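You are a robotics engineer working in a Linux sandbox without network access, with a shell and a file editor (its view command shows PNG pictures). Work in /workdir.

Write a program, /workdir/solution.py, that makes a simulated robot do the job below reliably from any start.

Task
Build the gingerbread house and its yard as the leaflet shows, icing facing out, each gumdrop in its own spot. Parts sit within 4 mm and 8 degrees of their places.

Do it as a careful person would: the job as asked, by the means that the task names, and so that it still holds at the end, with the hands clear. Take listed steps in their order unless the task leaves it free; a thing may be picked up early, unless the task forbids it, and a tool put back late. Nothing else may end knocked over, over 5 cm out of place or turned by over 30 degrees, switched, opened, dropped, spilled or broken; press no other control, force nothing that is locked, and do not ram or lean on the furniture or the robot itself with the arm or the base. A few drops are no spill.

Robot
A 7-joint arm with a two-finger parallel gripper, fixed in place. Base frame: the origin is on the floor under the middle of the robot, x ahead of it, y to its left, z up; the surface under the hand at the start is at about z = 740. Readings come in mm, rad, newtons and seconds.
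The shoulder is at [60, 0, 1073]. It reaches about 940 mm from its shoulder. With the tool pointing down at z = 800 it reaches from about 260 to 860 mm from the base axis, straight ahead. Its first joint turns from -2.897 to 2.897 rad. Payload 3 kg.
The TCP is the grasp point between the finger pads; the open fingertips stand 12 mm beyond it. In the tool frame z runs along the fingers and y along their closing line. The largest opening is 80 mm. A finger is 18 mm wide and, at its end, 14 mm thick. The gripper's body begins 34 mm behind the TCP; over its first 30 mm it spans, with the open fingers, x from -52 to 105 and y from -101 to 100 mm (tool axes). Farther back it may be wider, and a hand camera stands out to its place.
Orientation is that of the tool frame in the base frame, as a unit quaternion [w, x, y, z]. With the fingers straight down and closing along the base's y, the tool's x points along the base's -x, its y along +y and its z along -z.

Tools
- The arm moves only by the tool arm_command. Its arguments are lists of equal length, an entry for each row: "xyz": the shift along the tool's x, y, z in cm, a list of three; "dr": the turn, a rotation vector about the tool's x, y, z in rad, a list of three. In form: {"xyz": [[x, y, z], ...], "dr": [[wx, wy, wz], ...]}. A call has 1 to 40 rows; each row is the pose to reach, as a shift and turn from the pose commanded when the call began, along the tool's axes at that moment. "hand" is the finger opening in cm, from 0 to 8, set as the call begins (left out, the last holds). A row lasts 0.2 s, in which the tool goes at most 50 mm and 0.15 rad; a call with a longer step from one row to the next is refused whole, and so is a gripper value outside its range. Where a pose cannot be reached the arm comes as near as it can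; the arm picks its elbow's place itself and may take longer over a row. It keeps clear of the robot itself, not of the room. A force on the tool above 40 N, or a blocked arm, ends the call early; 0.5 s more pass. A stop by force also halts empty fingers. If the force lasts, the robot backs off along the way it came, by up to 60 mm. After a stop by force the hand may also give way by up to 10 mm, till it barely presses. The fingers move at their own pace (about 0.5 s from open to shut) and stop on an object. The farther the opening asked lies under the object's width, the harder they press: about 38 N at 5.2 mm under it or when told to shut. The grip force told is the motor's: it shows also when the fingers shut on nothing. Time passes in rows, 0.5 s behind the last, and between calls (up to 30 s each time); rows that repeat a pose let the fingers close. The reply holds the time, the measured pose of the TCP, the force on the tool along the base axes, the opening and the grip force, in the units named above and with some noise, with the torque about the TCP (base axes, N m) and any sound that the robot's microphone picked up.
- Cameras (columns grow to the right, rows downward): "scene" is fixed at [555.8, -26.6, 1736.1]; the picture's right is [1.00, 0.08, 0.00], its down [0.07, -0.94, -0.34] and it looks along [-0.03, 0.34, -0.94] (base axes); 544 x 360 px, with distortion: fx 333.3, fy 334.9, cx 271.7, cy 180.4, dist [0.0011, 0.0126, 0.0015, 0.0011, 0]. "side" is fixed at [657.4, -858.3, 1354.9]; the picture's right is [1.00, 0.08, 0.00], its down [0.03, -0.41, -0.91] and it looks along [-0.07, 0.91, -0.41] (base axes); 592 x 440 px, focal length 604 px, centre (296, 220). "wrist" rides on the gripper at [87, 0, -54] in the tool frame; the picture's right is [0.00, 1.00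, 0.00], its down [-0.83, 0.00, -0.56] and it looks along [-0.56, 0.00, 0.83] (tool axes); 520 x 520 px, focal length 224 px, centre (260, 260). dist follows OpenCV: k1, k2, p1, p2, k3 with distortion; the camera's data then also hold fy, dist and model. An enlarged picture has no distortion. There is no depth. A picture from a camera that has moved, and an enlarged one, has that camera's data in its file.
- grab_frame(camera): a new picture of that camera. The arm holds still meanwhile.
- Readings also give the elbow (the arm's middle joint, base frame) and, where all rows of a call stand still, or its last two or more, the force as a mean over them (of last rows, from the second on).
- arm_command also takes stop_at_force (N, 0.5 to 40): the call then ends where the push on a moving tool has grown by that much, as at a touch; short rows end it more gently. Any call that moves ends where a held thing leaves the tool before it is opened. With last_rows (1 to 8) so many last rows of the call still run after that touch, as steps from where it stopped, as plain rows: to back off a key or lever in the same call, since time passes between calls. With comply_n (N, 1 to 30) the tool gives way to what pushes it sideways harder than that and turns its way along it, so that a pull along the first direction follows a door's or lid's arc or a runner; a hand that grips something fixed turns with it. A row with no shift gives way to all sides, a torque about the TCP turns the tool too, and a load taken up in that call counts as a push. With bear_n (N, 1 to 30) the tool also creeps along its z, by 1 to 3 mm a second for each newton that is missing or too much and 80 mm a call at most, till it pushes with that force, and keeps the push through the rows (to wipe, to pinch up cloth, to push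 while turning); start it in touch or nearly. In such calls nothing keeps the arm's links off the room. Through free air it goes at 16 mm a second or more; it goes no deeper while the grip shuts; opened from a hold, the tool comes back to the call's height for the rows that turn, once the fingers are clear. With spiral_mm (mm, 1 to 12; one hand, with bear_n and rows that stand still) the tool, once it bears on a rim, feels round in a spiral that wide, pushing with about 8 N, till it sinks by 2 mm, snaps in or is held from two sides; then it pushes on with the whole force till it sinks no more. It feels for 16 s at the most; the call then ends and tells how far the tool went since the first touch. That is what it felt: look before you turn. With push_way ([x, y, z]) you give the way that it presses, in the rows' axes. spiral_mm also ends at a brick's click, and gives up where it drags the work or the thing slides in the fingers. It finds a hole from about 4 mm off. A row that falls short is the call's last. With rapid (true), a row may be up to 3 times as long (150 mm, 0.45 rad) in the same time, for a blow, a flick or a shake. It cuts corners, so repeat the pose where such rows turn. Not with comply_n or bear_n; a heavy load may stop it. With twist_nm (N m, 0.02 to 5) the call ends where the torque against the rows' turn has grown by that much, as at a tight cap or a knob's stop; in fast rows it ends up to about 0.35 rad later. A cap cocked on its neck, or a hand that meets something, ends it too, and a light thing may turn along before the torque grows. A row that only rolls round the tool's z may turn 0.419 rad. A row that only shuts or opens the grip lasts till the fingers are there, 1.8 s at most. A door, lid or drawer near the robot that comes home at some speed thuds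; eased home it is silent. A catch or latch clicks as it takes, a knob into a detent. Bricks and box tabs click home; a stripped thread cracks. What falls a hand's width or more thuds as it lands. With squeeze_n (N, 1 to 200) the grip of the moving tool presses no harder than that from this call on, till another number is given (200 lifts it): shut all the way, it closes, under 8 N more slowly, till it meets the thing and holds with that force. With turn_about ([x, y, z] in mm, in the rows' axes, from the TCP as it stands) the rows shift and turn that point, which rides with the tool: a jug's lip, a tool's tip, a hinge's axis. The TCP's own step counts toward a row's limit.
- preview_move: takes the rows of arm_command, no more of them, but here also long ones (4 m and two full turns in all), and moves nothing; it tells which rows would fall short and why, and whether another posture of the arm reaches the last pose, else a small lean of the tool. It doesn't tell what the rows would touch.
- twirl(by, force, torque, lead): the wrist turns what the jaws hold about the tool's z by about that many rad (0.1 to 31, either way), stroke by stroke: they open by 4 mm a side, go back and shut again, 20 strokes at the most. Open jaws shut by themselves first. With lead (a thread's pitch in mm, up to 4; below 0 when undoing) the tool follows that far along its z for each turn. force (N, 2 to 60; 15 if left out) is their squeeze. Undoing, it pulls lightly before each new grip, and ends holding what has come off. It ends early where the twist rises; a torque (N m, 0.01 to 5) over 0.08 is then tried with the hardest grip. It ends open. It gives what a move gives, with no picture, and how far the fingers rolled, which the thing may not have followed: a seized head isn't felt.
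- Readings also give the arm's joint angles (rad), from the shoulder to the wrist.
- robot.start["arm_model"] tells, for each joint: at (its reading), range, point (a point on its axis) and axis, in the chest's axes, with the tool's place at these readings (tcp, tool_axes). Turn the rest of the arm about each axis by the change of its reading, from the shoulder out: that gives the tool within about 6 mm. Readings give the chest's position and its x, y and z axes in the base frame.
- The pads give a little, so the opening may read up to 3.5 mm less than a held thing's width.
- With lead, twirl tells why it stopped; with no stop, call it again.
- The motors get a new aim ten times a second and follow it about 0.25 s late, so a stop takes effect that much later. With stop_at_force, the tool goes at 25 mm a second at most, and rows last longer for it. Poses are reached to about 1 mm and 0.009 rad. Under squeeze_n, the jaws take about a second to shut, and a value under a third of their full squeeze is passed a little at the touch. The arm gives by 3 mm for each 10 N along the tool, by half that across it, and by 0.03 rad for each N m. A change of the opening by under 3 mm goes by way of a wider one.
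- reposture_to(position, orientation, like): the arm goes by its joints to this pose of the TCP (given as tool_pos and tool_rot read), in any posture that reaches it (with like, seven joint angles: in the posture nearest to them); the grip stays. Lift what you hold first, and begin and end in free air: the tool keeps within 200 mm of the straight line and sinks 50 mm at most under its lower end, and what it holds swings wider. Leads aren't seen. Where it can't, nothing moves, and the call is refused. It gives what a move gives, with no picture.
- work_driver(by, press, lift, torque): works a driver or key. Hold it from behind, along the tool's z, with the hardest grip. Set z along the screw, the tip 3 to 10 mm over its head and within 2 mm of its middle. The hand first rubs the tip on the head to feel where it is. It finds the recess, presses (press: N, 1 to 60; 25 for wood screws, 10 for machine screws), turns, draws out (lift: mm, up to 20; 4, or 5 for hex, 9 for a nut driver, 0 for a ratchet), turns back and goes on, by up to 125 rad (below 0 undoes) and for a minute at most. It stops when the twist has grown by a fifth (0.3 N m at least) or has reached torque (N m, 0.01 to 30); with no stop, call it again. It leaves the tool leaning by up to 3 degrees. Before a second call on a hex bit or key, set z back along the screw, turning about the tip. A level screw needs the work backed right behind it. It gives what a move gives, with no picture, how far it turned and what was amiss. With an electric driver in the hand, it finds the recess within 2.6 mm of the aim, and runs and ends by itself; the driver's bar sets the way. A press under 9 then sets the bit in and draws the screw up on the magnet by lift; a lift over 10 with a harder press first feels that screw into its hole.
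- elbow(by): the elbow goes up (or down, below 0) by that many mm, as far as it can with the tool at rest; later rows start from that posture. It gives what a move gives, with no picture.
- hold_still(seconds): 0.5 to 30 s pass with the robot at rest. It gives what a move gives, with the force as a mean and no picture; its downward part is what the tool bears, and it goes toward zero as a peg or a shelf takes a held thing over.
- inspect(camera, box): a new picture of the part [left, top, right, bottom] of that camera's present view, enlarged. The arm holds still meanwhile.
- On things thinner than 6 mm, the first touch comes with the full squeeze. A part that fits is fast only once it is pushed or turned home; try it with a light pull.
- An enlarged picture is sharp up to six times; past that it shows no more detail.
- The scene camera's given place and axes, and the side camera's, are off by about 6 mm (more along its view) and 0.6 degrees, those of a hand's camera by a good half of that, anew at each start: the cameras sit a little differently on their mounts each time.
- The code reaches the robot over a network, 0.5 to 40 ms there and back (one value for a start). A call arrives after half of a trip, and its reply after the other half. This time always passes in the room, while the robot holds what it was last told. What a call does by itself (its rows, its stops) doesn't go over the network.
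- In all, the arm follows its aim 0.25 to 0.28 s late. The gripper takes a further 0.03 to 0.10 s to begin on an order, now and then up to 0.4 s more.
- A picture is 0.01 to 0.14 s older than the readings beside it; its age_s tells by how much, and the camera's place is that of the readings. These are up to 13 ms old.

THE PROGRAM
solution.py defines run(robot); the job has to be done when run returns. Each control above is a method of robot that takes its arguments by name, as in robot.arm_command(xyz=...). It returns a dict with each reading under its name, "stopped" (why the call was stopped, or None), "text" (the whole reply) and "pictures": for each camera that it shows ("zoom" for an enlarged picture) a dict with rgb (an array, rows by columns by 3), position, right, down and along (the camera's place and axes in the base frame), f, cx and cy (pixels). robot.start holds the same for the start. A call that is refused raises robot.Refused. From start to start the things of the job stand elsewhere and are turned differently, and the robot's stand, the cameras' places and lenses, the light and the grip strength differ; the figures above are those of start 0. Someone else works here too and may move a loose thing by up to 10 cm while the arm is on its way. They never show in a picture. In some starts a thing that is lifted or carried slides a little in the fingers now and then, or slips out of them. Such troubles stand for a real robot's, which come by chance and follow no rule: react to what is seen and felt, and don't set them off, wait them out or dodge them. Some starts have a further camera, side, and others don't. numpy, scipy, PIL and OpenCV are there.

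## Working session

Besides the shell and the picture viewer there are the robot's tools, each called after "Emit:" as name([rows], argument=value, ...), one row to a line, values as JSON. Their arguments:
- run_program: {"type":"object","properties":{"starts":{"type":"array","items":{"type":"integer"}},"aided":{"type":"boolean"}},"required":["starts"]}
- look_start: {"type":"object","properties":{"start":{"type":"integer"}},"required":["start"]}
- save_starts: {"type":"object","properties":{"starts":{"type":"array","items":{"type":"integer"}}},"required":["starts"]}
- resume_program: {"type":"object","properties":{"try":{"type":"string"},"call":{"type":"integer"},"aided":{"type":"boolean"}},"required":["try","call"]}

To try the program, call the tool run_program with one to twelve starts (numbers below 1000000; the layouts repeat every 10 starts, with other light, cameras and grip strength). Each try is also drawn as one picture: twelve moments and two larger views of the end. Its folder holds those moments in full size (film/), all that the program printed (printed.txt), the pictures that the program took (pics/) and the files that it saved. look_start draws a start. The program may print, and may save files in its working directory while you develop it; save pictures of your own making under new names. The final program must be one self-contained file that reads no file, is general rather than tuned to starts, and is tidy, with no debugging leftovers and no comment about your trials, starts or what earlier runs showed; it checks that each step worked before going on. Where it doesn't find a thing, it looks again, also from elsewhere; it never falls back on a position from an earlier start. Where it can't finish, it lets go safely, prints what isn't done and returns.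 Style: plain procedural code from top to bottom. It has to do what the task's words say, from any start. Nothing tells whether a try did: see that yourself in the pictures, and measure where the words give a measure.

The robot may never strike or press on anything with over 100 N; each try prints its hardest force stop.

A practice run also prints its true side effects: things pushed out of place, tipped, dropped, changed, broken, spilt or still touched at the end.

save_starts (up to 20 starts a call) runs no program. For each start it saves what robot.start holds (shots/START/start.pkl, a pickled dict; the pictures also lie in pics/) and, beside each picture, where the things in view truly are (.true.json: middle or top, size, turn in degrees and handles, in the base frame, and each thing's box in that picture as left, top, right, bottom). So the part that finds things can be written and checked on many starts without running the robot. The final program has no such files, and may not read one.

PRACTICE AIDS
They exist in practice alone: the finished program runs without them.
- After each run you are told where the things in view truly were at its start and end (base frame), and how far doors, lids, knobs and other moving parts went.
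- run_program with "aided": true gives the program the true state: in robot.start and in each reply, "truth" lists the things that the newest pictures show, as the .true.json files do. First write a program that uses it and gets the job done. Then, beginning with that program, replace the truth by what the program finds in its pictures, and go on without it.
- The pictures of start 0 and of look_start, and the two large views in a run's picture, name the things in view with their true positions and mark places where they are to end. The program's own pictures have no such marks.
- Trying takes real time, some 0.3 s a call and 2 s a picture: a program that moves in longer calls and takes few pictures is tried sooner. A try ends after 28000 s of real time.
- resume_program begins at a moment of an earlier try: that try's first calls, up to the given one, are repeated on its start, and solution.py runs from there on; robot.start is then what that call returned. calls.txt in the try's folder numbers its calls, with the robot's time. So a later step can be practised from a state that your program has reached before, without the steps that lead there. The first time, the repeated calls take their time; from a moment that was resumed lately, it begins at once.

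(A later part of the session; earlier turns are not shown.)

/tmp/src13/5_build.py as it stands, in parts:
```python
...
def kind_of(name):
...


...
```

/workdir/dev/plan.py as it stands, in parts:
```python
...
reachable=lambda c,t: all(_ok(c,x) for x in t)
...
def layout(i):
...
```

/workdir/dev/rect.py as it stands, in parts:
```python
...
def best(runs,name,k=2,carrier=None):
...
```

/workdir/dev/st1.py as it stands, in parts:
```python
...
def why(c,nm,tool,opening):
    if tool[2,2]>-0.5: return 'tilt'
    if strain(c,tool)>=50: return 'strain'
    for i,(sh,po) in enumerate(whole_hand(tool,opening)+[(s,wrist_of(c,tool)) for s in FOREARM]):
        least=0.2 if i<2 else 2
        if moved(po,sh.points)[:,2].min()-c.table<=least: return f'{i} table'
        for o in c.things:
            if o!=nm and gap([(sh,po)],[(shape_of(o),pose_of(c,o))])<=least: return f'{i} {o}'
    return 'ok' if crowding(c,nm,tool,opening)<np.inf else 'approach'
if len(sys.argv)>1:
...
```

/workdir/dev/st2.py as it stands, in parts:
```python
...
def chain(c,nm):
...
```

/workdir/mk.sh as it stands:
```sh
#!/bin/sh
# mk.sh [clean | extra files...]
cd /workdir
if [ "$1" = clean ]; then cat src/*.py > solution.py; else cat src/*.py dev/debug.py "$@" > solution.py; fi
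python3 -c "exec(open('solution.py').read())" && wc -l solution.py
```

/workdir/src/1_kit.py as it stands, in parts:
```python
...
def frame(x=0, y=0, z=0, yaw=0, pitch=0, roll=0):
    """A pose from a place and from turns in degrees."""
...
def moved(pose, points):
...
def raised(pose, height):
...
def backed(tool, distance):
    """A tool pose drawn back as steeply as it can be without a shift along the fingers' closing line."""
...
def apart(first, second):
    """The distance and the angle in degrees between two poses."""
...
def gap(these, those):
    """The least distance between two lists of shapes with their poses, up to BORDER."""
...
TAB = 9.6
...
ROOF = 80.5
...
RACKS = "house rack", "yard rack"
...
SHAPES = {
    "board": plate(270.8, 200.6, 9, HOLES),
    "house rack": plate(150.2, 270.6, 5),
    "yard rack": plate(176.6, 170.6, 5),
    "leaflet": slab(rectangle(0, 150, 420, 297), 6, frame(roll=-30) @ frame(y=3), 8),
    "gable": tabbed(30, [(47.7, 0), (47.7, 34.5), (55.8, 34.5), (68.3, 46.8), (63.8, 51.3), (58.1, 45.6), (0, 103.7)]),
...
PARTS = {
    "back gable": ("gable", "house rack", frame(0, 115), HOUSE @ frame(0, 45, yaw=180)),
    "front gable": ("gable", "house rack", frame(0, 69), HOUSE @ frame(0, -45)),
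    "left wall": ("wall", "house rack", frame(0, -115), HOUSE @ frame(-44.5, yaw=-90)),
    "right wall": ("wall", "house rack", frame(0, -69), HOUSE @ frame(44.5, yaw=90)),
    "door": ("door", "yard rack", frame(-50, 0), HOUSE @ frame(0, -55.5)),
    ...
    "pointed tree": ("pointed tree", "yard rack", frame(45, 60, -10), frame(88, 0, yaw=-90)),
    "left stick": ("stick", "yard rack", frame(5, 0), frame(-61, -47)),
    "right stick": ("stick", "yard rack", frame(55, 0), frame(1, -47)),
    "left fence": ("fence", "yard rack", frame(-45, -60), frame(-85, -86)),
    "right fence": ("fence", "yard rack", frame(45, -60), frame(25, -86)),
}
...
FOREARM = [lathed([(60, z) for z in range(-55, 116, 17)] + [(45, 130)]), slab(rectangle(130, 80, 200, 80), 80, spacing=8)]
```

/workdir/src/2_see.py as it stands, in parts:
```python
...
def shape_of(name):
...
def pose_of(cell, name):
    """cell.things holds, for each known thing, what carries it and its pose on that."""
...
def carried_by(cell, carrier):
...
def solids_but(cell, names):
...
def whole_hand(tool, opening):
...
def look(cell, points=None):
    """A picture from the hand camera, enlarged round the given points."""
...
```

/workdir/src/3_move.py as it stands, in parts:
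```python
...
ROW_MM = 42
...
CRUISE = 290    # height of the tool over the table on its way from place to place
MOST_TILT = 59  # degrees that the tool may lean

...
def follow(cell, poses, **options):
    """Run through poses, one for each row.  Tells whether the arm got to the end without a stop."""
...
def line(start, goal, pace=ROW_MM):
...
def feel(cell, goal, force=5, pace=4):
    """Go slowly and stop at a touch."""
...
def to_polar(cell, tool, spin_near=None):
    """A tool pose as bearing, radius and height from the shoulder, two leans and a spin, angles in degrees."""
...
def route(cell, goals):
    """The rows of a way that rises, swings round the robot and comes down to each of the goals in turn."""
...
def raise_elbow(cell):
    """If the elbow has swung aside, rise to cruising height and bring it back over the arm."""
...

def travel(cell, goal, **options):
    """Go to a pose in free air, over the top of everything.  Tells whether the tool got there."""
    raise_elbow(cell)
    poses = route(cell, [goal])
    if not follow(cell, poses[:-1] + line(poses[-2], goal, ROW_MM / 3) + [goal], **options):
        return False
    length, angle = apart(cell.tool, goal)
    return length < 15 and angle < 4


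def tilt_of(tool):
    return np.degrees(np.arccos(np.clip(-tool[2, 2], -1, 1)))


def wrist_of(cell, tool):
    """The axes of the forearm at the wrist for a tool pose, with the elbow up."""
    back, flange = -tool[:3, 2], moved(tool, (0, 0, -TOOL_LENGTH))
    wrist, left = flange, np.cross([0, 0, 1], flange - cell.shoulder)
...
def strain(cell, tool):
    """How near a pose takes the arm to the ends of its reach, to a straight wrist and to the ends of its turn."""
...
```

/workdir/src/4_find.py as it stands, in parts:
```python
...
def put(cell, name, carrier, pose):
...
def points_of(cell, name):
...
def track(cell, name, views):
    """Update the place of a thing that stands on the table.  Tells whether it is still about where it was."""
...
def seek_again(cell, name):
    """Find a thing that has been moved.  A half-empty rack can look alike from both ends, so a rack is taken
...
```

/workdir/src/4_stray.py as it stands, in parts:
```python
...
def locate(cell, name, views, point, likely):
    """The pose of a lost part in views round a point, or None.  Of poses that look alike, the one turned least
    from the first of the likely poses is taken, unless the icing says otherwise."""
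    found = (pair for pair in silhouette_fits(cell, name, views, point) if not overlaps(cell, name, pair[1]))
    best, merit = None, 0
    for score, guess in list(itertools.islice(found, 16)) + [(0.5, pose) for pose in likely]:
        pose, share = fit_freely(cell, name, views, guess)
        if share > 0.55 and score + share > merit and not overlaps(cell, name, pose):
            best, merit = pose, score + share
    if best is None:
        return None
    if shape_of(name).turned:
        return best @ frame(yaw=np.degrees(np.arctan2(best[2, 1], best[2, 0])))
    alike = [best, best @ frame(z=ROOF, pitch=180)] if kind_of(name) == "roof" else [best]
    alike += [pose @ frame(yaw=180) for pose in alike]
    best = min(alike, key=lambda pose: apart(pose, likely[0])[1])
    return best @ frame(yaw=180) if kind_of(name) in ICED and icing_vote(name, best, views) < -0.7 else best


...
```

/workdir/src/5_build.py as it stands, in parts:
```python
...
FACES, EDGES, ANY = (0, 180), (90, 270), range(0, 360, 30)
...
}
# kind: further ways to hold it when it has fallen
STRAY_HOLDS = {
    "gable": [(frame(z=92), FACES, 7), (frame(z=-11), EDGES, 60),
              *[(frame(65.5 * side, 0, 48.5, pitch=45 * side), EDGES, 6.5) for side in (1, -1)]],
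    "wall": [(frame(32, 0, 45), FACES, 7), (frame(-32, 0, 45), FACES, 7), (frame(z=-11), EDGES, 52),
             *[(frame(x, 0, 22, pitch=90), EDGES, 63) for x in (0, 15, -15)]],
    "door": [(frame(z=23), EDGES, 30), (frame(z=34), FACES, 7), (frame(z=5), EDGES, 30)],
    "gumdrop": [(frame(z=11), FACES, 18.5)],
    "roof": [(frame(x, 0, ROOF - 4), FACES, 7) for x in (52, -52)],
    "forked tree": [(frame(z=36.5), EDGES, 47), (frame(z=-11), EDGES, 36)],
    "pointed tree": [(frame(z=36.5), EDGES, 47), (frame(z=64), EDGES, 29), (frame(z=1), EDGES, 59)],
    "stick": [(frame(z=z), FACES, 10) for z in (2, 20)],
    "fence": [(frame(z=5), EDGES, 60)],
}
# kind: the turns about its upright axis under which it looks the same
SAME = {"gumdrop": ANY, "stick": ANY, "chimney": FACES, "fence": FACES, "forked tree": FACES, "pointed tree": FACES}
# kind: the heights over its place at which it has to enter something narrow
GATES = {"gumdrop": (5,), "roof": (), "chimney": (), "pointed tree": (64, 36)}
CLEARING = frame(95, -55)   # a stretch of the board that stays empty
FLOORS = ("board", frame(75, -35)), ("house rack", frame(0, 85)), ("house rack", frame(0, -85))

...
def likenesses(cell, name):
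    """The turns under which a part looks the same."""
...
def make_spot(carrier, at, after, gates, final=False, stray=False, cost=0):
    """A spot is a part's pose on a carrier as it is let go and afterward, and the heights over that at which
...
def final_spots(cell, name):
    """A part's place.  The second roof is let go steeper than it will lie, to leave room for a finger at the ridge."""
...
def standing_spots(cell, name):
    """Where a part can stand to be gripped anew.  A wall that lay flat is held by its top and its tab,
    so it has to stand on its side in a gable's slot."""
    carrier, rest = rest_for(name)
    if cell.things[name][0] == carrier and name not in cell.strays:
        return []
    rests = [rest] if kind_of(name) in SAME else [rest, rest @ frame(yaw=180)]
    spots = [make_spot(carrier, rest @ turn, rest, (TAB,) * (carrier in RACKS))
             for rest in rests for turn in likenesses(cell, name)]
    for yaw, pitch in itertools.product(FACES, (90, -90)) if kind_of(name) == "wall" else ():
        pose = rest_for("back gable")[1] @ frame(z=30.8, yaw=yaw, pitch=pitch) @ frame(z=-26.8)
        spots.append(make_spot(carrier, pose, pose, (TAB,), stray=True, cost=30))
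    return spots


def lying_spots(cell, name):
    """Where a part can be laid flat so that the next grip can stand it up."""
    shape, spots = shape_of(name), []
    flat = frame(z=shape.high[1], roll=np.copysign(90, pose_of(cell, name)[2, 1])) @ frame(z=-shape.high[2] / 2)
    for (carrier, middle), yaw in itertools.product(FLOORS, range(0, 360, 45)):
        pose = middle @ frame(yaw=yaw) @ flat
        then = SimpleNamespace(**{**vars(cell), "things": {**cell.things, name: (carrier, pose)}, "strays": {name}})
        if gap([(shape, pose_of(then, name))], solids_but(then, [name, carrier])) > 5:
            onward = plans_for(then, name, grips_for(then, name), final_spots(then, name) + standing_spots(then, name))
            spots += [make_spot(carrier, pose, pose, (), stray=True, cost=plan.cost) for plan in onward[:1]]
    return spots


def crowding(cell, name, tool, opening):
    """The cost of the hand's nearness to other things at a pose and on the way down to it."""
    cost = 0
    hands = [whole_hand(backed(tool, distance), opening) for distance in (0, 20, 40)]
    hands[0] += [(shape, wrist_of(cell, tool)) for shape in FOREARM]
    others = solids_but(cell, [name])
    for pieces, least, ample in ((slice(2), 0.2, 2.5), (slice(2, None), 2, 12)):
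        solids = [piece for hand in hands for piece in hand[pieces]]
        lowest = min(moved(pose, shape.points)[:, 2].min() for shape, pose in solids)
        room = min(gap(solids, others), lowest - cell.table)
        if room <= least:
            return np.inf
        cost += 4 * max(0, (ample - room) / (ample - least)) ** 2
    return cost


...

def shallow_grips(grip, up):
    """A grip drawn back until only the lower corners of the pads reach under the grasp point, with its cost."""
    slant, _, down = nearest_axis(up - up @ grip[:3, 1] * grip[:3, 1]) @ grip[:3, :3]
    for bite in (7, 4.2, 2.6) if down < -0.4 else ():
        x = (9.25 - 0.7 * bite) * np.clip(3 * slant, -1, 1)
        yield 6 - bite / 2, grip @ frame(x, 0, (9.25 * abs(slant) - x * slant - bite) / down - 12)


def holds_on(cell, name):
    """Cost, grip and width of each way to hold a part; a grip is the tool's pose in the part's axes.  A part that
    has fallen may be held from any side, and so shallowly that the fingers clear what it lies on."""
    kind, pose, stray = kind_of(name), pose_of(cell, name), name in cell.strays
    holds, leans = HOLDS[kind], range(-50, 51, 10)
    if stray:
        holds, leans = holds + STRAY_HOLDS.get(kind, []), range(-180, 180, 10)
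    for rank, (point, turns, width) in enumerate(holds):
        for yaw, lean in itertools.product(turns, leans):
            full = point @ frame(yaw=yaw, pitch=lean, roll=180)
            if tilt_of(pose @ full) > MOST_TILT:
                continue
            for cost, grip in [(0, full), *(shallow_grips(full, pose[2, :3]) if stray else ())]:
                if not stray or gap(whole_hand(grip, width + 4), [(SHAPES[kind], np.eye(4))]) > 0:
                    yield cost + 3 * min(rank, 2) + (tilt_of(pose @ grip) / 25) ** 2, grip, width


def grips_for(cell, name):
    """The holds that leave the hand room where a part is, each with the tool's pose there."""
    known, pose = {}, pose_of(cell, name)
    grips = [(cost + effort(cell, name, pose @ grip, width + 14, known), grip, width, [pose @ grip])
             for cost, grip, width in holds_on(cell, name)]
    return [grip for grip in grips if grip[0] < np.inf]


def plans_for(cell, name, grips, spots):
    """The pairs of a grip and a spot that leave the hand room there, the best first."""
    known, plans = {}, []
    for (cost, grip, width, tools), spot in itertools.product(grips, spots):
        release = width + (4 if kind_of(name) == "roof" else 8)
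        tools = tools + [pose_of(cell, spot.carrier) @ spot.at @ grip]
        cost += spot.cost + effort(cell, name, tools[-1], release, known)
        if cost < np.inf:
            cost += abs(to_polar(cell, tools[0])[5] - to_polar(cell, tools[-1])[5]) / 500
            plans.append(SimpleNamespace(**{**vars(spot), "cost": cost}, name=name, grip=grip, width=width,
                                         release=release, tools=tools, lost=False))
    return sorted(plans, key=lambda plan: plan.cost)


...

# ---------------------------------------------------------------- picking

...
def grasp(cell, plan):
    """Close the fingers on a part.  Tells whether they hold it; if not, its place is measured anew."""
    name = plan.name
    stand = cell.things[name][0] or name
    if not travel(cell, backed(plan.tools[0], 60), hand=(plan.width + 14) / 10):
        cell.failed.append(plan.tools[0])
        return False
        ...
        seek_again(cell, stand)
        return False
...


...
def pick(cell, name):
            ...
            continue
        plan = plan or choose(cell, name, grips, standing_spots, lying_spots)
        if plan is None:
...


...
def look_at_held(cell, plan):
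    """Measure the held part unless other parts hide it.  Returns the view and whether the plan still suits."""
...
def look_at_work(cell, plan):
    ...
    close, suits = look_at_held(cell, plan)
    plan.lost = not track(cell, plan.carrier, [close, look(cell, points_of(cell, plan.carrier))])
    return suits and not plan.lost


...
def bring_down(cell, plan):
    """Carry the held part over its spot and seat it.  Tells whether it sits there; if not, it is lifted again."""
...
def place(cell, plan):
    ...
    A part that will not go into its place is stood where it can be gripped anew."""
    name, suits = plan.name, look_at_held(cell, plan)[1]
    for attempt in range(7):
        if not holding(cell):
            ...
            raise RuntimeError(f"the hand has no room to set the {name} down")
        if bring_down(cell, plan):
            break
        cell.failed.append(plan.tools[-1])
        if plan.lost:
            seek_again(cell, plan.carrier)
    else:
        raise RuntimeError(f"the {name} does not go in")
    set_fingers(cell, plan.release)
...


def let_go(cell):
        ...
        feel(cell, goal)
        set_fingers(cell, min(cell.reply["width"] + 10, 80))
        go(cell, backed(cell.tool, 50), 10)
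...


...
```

View /workdir/v/m.png

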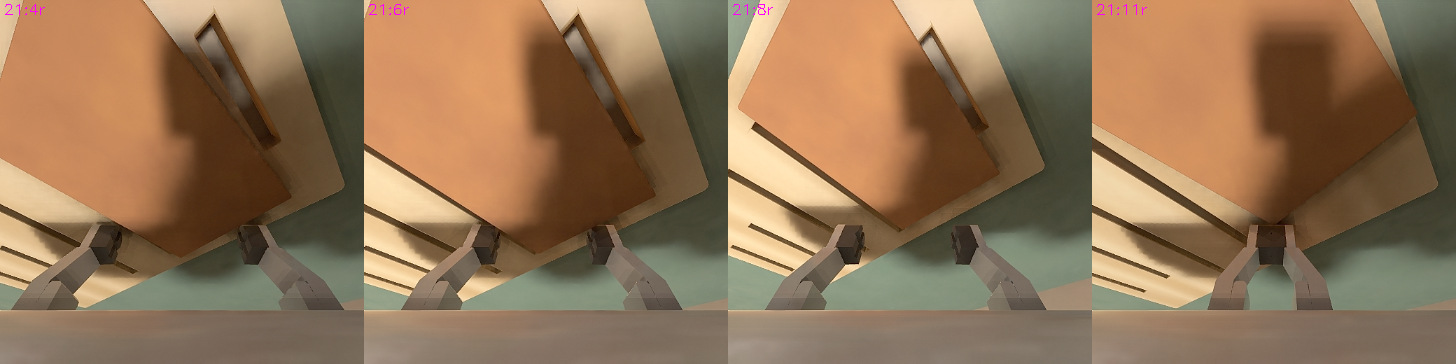

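```bash
cd /workdir && export OMP_NUM_THREADS=1 && (python3 dev/plan.py 0 1 2 3 4 > /tmp/pa.txt 2>&1 & python3 dev/plan.py 5 6 7 8 9 > /tmp/pb.txt 2>&1; wait); cat /tmp/pa.txt /tmp/pb.txt > /tmp/plan_before.txt
python3 - <<'E'
s=open('src/5_build.py').read()
a=s.index('# kind: further ways to hold');b=s.index('# kind: the turns about')
s=s[:a]+'''# kind: further ways to hold it when it has fallen
STRAY_HOLDS = {
    "gable": [(frame(z=92), FACES, 7)],
    "wall": [(frame(x, 0, 45), FACES, 7) for x in (32, -32)],
    "door": [(frame(z=34), FACES, 7)],
    "gumdrop": [(frame(z=11), FACES, 18.5)],
    "roof": [(frame(x, 0, ROOF - 4), FACES, 7) for x in (52, -52)],
    "stick": [(frame(z=z), FACES, 10) for z in (2, 20)],
}
# kind: lines (x, z, x, z) across its outline along which it can be pinched when it lies flat, also mirrored
PINCHES = {
    "gable": [(-30, -11, 30, -11), (67.8, 46.2, 63.2, 50.8)],
    "wall": [(-26, -11, 26, -11), (0, -TAB, 0, 53.6), (15, -TAB, 15, 53.6)],
    "door": [(-14.7, 23, 14.7, 23), (-14.7, 5, 14.7, 5), (0, -TAB, 0, 42.5), (14.7, 0, -6.9, 40.8)],
    "forked tree": [(-23.8, 36.5, 23.8, 36.5), (-18, -11, 18, -11), (0, -TAB, 0, 63.5), (29.7, 0, -23.8, 35.9)],
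    "pointed tree": [(-23.8, 36.5, 23.8, 36.5), (-14.8, 64, 14.8, 64), (-29.7, 1, 29.7, 1), (29.7, 0, -23.8, 35.9),
                     (23.8, 35.9, -14.8, 63.5)],
    "fence": [(-29.8, 5, 29.8, 5), (0, -TAB, 0, 30)],
}
'''+s[b:]
a=s.index('def crowding');b=s.index('def shallow_grips')
s=s[:a]+'''def crowding(cell, name, tool, width, opening):
    """The cost of the hand's nearness to other things at a pose, and on its ways there with and without the part."""
    cost = 0
    hands = [whole_hand(backed(tool, distance), opening) for distance in (0, 20, 40)]
    hands += [whole_hand(raised(tool, height), width) for height in (10, 30, 50)]
    hands[0] += [(shape, wrist_of(cell, tool)) for shape in FOREARM]
    others = solids_but(cell, [name])
    for pieces, least, ample in ((slice(2), 0.2, 2.5), (slice(2, None), 2, 12)):
        solids = [piece for hand in hands for piece in hand[pieces]]
        lowest = min(moved(pose, shape.points)[:, 2].min() for shape, pose in solids)
        room = min(gap(solids, others), lowest - cell.table)
        if room <= least:
            return np.inf
        cost += 4 * max(0, (ample - room) / (ample - least)) ** 2
    return cost


def effort(cell, name, tool, width, opening, known):
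    """The cost of a pose of the hand.  A pose near one that has failed costs more."""
    key = opening, *tool.round(2).flat
    if tilt_of(tool) > MOST_TILT:
        return np.inf
    if key not in known:
        cost = strain(cell, tool) + 2 * sum(max(apart(tool, failed)) < 15 for failed in cell.failed)
        known[key] = cost + crowding(cell, name, tool, width, opening) if cost < 50 else np.inf
    return known[key]


def opening_for(width):
    return min(width + 14, 80)


def pinches(kind):
    for x0, z0, x1, z1 in PINCHES.get(kind, ()):
        for side in (1, -1) if x0 + x1 else (1,):
            slope = np.degrees(np.arctan2(z0 - z1, side * (x1 - x0)))
            yield frame(side * (x0 + x1) / 2, 0, (z0 + z1) / 2, pitch=slope), EDGES, np.hypot(x1 - x0, z1 - z0)


'''+s[b:]
s=s.replace("holds + STRAY_HOLDS.get(kind, []), range","holds + STRAY_HOLDS.get(kind, []) + list(pinches(kind)), range")
s=s.replace("effort(cell, name, pose @ grip, width + 14, known)","effort(cell, name, pose @ grip, width, opening_for(width), known)")
s=s.replace("effort(cell, name, tools[-1], release, known)","effort(cell, name, tools[-1], width, release, known)")
s=s.replace('release = width + (4 if kind_of(name) == "roof" else 8)','release = min(width + (4 if kind_of(name) == "roof" else 8), 80)')
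s=s.replace("hand=(plan.width + 14) / 10","hand=opening_for(plan.width) / 10").replace("plan.width + 14","opening_for(plan.width)")
s=s.replace('min(cell.reply["width"] + 10, 80)','opening_for(cell.reply["width"])')
s=s.replace('''        if gap([(shape, pose_of(then, name))], solids_but(then, [name, carrier])) > 5:''','''        way_down = [(shape, raised(pose_of(then, name), height)) for height in range(0, 80, 10)]
        if gap(way_down, solids_but(then, [name, carrier])) > 5:''')
s=s.replace('''    plan.lost = not track(cell, plan.carrier, [close, look(cell, points_of(cell, plan.carrier))])
''','''    plan.lost = not (track(cell, plan.carrier, [close, look(cell, points_of(cell, plan.carrier))]) or plan.sure)
''')
s=s.replace('''    name, suits = plan.name, look_at_held(cell, plan)[1]
''','''    name, suits, sought = plan.name, look_at_held(cell, plan)[1], []
''').replace('''        if bring_down(cell, plan):
            break''','''        plan.sure = plan.carrier in sought
        if bring_down(cell, plan):
            break''').replace('''            seek_again(cell, plan.carrier)
''','''            seek_again(cell, plan.carrier)
            sought.append(plan.carrier)
''')
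open('src/5_build.py','w').write(s)
s=open('src/3_move.py').read()
a=s.index('def travel');b=s.index('def tilt_of')
s=s[:a]+'''def travel(cell, goal, **options):
    """Go to a pose over the top of everything, and by feel where the hand comes down close to things.
    Tells whether the tool got there."""
    raise_elbow(cell)
    others = solids_but(cell, carried_by(cell, "hand"))
    tight = [height for height in range(0, 100, 20) if gap(whole_hand(raised(goal, height), 40)[2:], others) < 14]
    over = raised(goal, max(tight) + 20) if tight else goal
    poses = route(cell, [over])
    if not follow(cell, poses[:-1] + line(poses[-2], over, ROW_MM / 3) + [over], **options):
        return False
    if tight and not feel(cell, goal):
        return False
    length, angle = apart(cell.tool, goal)
    return length < 15 and angle < 4


'''+s[b:]
open('src/3_move.py','w').write(s)
E
sed -i 's/crowding(c,nm,tool,opening)/crowding(c,nm,tool,opening-10,opening)/' dev/st1.py
(python3 dev/plan.py 0 1 2 3 4 > /tmp/pa.txt 2>&1 & python3 dev/plan.py 5 6 7 8 9 > /tmp/pb.txt 2>&1; wait); cat /tmp/pa.txt /tmp/pb.txt > /tmp/plan_after.txt; cat /tmp/plan_after.txt; diff /tmp/plan_before.txt /tmp/plan_after.txt
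```

```text
0 gaps 47 18 189 40 door 17 [0, -9, 20, 90, -30] | pointed t 27 [0, 0, 80, 0, -40] | left stic 8 [0, 0, 38, 60, -20] | right sti 9 [0, 0, 38, 30, -20]
1 gaps 45 56 140 24 
2 gaps 42 82 120 31 purple gu 13 [0, 0, 20, -30, -10] | green gum 14 [0, 0, 22, 0, -30] | pointed t 14 [0, 0, 80, 0, -30]
3 gaps 70 25 90 25 door 11 [0, -7, 20, 90, -20] | REST green gumdrop | right sti 8 [0, 0, 38, 30, -10]
4 gaps 65 38 59 36 
5 gaps 44 46 101 39 door 12 [0, -7, 20, 90, -20] | right sti 8 [0, 0, 38, 30, -10]
6 gaps 43 81 122 30 
7 gaps 33 63 80 43 left stic 8 [0, 0, 38, 30, -20]
8 gaps 58 41 43 26 REST purple gumdrop | purple gumdrop NONE | yellow gu 8 [0, 0, 20, -120, 10]
9 gaps 40 90 144 29 pointed t 9 [0, 0, 80, 0, -30]
```

```bash
cd /workdir && cat > dev/mc.py <<'E'
# flat falls at random: is there a chain of plans?
import sys; lay=list(map(int,sys.argv[1:])); sys.argv=sys.argv[:1]
exec(open('/workdir/dev/st2.py').read())
import os
for i in lay:
  rng=np.random.default_rng(i)
  for nm in [['back gable','front gable'][i%2],['left wall','right wall'][i%2],'door','forked tree','pointed tree',['left fence','right fence'][i%2],['left stick','right stick'][i%2]]:
    c=layout(i);sh=shape_of(nm);_,rack,slot,_=PARTS[nm]
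    for o in list(PARTS)[:list(PARTS).index(nm)]: c.things[o]='board',PARTS[o][3];c.done.append(o)
    for _ in range(300):
        at=frame(*slot[:2,3]+rng.normal(0,8,2),sh.high[1],yaw=rng.normal(0,15 if not sh.turned else 180),roll=rng.choice([90,-90]))@frame(z=rng.uniform(-25,5))
        if sh.turned: at=at@frame(yaw=np.degrees(np.arctan2(at[2,1],at[2,0])))
        c.things[nm]=rack,at;m=moved(at,sh.points).mean(0)
        if (abs(m[:2])<SHAPES[rack].high[::2]).all() and gap([(sh,pose_of(c,nm))],solids_but(c,[nm,rack]))>0: break
    else: continue
    if os.environ.get('ONLY','') not in nm: continue
    put(c,nm,None,pose_of(c,nm));c.strays={nm}
    print(i,nm,m[:2].round(),chain(c,nm),flush=True)
E
export OMP_NUM_THREADS=1; (python3 dev/mc.py 0 1 2 3 4 > /tmp/a.txt 2>&1 & python3 dev/mc.py 5 6 7 8 9 > /tmp/b.txt 2>&1; wait); cat /tmp/a.txt /tmp/b.txt | sed 's/ lean \[[^]]*\]//g'
```

```text
Still running in the background as job /tmp/bash_jobs.1000/b207d61a8908 (pid 6159).
```

```bash
sleep 420; cat /tmp/a.txt /tmp/b.txt | sed 's/ lean \[[^]]*\]//g; s/ w[0-9.]*//g'
```

```text
0 back gable [ -9. 134.] NONE 14s
0 leftall [  14. -111.] NONE 34s
0 door [-48.   4.] lie c42 > rest c21 > NONE 292s
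0 forked tree [-42.  46.] lie c51 > FINAL c35 136s
0 pointed tree [33. 76.] lie c39 > FINAL c16 128s
0 left fence [-54. -74.] lie c51 > FINAL c39 80s
0 left stick [18. 19.] NONE 88s
1 front gable [ 1. 96.] lie c35 > rest c20 > FINAL c1 24s
1 rightall [ -4. -72.] NONE 74s
1 door [-56.  -1.] rest c37 > NONE 148s
1 forked tree [-46.  21.] lie c31 > FINAL c16 139s
1 pointed tree [43. 69.] lie c31 > FINAL c16 149s
1 right fence [ 41. -85.] FINAL c10 4s
1 right stick [ 51. -11.] NONE 104s
2 back gable [ -2. 131.] lie c36 > FINAL c21 15s
2 leftall [   9. -117.] NONE 30s
5 front gable [  2. 102.] lie c34 > rest c19 > FINAL c0 23s
5 rightall [ -4. -68.] NONE 66s
5 door [-53. -24.] lie c24 > FINAL c25 234s
5 forked tree [-42.  70.] lie c52 > FINAL c37 142s
5 pointed tree [49. 74.] lie c32 > FINAL c16 155s
5 right fence [ 52. -47.] lie c27 > FINAL c36 86s
5 right stick [80.  7.] NONE 102s
6 back gable [-10. 130.] lie c41 > FINAL c26 19s
6 leftall [ -18. -130.] lie c77 > side c63 > rest c14 > FINAL c2 68s
6 door [-56.  -6.] lie c26 > FINAL c18 228s
6 forked tree [-43.  50.] lie c31 > FINAL c16 143s
6 pointed tree [64. 34.] lie c40 > FINAL c45 148s
6 left fence [-43. -55.] rest c29 > FINAL c3 5s
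6 left stick [4. 7.] FINAL c17 6s
7 front gable [ 1. 91.] lie c36 > rest c20 > FINAL c0 20s
7 rightall [ -1. -87.] lie c96 > side c61 > rest c14 > FINAL c1 83s
```

```bash
cd /workdir && kill -- -$(cat /tmp/bash_jobs.1000/b207d61a8908/pid); python3 - <<'E'
s=open('src/5_build.py').read()
a=s.index('def grips_for');b=s.index('# ---------------------------------------------------------------- picking')
s=s[:a]+'''def plans_for(cell, name, holds, spots):
    """The pairs of a hold and a spot that leave the hand room, both where the part is and there, the best first."""
    known, plans, pose = {}, [], pose_of(cell, name)
    for (cost, grip, width), spot in itertools.product(holds, spots):
        release = min(width + (4 if kind_of(name) == "roof" else 8), 80)
        tools = [pose_of(cell, spot.carrier) @ spot.at @ grip]
        if tilt_of(tools[0]) > MOST_TILT:
            continue
        if cell.things[name][0] != "hand":
            tools.insert(0, pose @ grip)
            cost += effort(cell, name, tools[0], width, opening_for(width), known)
        if cost < np.inf:
            cost += spot.cost + effort(cell, name, tools[-1], width, release, known)
        if cost < np.inf:
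            cost += abs(to_polar(cell, tools[0])[5] - to_polar(cell, tools[-1])[5]) / 500
            plans.append(SimpleNamespace(**{**vars(spot), "cost": cost}, name=name, grip=grip, width=width,
                                         release=release, tools=tools, lost=False, sure=False))
    return sorted(plans, key=lambda plan: plan.cost)


def choose(cell, name, holds, *kinds_of_spots):
    """The best plan that the arm can carry out, with the first kind of spots that has one, or None."""
    raise_elbow(cell)
    holds = list(holds)
    plans = (plan for spots in kinds_of_spots for plan in plans_for(cell, name, holds, spots(cell, name))[:40])
    return next((plan for plan in plans if reachable(cell, plan.tools)), None)


'''+s[b:]
s=s.replace('''    if tilt_of(tool) > MOST_TILT:
        return np.inf
''','')
s=s.replace('grips_for(','holds_on(').replace('''        grips = holds_on(cell, name)
        plan = choose(cell, name, grips, final_spots)''','''        plan = choose(cell, name, holds_on(cell, name), final_spots)''').replace('choose(cell, name, grips, standing','choose(cell, name, holds_on(cell, name), standing')
s=s.replace('''    if cell.things[name][0] == carrier and name not in cell.strays:
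        return []
    rests = [rest] if kind_of(name) in SAME else [rest, rest @ frame(yaw=180)]
    spots = [make_spot(carrier, rest @ turn, rest, (TAB,) * (carrier in RACKS))
             for rest in rests for turn in likenesses(cell, name)]
''','''    rests = [(0, rest)] if kind_of(name) in SAME else [(0, rest), (4, rest @ frame(yaw=180))]
    spots = [make_spot(carrier, rest @ turn, rest, (TAB,) if carrier in RACKS else (), cost=cost)
             for cost, rest in rests if not np.allclose(rest, cell.things[name][1]) for turn in likenesses(cell, name)]
''')
open('src/5_build.py','w').write(s)
E
sed -i 's/grips_for(/holds_on(/g' dev/plan.py dev/st2.py dev/x3.py
python3 - <<'E'
s=open('/workdir/dev/mc.py').read()
s=s.replace("    print(i,nm,m[:2].round(),chain(c,nm),flush=True)","""    if os.environ.get('WHY'):
        C=collections.Counter()
        for cost,grip,w in holds_on(c,nm):
            y=why(c,nm,pose_of(c,nm)@grip,w+14);C[round(w),y]+=1
            if y=='ok':
                for s in final_spots(c,nm)[::6]: C['put',why(c,nm,pose_of(c,s.carrier)@s.at@grip,w+8)]+=1
        print(i,nm,m[:2].round(),dict(C));continue
    print(i,nm,m[:2].round(),chain(c,nm),flush=True)""")
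open('/workdir/dev/mc.py','w').write(s)
E
export OMP_NUM_THREADS=1; WHY=1 ONLY=stick python3 dev/mc.py 0 1 5 & WHY=1 ONLY=wall python3 dev/mc.py 0 1 2 5; wait; WHY=1 ONLY=gable python3 dev/mc.py 0
```

```text
0 left wall [  14. -111.] {(52, '0 right wall'): 35, (52, '0 house rack'): 13, (52, '1 right wall'): 4, (63, '1 right wall'): 132, (63, '0 right wall'): 132}
1 right wall [ -4. -72.] {(52, '0 house rack'): 16, (52, 'ok'): 1, ('put', '0 table'): 1, (52, '0 right roof'): 29, (52, '2 right roof'): 4, (52, '1 right roof'): 1, (52, '4 table'): 1, (63, '0 house rack'): 99, (63, '1 right roof'): 33, (63, '0 right roof'): 132}
2 left wall [   9. -117.] {(52, '0 right wall'): 29, (52, '0 house rack'): 17, (52, '2 right wall'): 2, (52, '1 right wall'): 4, (63, '1 right wall'): 132, (63, '0 right wall'): 132}
5 right wall [ -4. -68.] {(52, '0 right roof'): 26, (52, '0 house rack'): 17, (52, '1 right roof'): 9, (63, '0 house rack'): 99, (63, '1 right roof'): 33, (63, '0 right roof'): 132}
0 left stick [18. 19.] {(10, 'strain'): 234, (10, '0 yard rack'): 74, (10, '1 right stick'): 28, (10, '2 right fence'): 16, (10, '1 table'): 1, (10, '1 yard rack'): 9, (10, '0 right stick'): 38, (10, '0 table'): 8, (10, 'ok'): 15, ('put', 'tilt'): 58, (10, '4 left fence'): 8, (10, '3 left fence'): 1, (10, '6 pointed tree'): 4, (10, '2 right stick'): 4, ('put', '0 front gable'): 1, ('put', '1 front gable'): 1}
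1 right stick [ 51. -11.] {(10, '0 yard rack'): 156, (10, '1 right fence'): 13, (10, 'ok'): 88, ('put', '1 front gable'): 8, ('put', '0 front gable'): 8, ('put', 'tilt'): 320, (10, 'strain'): 92, (10, '4 yard rack'): 2, (10, '1 yard rack'): 39, (10, '1 table'): 1, (10, '0 right fence'): 19, ('put', '0 board'): 16, (10, '0 table'): 16, (10, '2 left fence'): 12, (10, '3 right fence'): 2}
5 right stick [80.  7.] {(10, 'strain'): 156, (10, '0 yard rack'): 97, (10, 'ok'): 79, ('put', 'tilt'): 312, (10, '4 right fence'): 5, (10, '4 table'): 2, (10, '2 table'): 26, (10, '1 table'): 7, (10, '1 yard rack'): 32, (10, '3 right fence'): 4, ('put', '0 board'): 4, (10, '0 table'): 13, (10, '4 left fence'): 6, (10, '2 right fence'): 10, (10, '1 right fence'): 1, (10, '0 right fence'): 2}
0 back gable [ -9. 134.] {(60, '0 front gable'): 22, (60, '0 house rack'): 15, (60, '2 front gable'): 2, (60, '1 front gable'): 3, (60, 'strain'): 4, (7, 'strain'): 8, (7, '1 house rack'): 5, (7, '4 front gable'): 10, (7, '2 front gable'): 10, (7, '0 house rack'): 5, (7, '5 front gable'): 1, (7, 'ok'): 7, ('put', 'tilt'): 7, (7, '3 front gable'): 2}
```

```bash
cd /workdir && python3 - <<'E'
s=open('src/5_build.py').read()
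s=s.replace('"gumdrop": [(frame(z=11), FACES, 18.5)]','"gumdrop": [(frame(z=11), EDGES, 18.5)]').replace('[(frame(z=z), FACES, 10) for z in (2, 20)]','[(frame(z=z), EDGES, 10) for z in (2, 20)]')
open('src/5_build.py','w').write(s)
s=open('src/4_stray.py').read()
s=s.replace("np.arctan2(best[2, 1], best[2, 0])))","np.arctan2(-best[2, 0], best[2, 1])))")
open('src/4_stray.py','w').write(s)
s=open('src/3_move.py').read().replace('MOST_TILT = 59','MOST_TILT = 65')
open('src/3_move.py','w').write(s)
E
sed -i '/if sh.turned: at=at@/d' dev/mc.py
export OMP_NUM_THREADS=1; (ONLY=stick python3 dev/mc.py 0 1 5 3 & ONLY=door python3 dev/mc.py 0 1; wait) | cut -c1-200; ./mk.sh
```

```text
0 door [-48.   4.] lie c44 w52.1 lean [20, 20] > rest c23 w29.4 lean [60, 30] > rest c11 w30 lean [0, 0] > FINAL c17 w30 lean [30, 30] 56s
1 door [-56.  -1.] rest c41 w29.4 lean [40, 50] > NONE 50s
0 left stick [18. 19.] lie c17 w10 lean [10, 10] > FINAL c22 w10 lean [60, 30] 224s
1 right stick [ 51. -11.] FINAL c7 w10 lean [30, 60] 5s
5 right stick [80.  7.] lie c12 w10 lean [0, 0] > FINAL c26 w10 lean [50, 40] 223s
3 right stick [66. 11.] FINAL c10 w10 lean [30, 60] 4s
1606 solution.py
```

```bash
cd /workdir && python3 - <<'E'
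s=open('src/5_build.py').read()
a=s.index('    rests = [(0, rest)]');b=s.index('    for yaw, pitch in itertools.product(FACES')
s=s[:a]+'''    gates, spots = (TAB,) if carrier in RACKS else (), []
    if not np.allclose(rest, cell.things[name][1]):
        spots += [make_spot(carrier, rest @ turn, rest, gates) for turn in likenesses(cell, name)]
    backward = rest @ frame(yaw=180)
    if kind_of(name) not in SAME and not np.allclose(backward, cell.things[name][1]):
        spots.append(make_spot(carrier, backward, backward, gates, stray=True, cost=6))
'''+s[b:]
s=s.replace("make_spot(carrier, pose, pose, (TAB,), stray=True, cost=30)","make_spot(carrier, pose, pose, gates, stray=True, cost=30)")
open('src/5_build.py','w').write(s)
E
./mk.sh
```

```text
1609 solution.py
```

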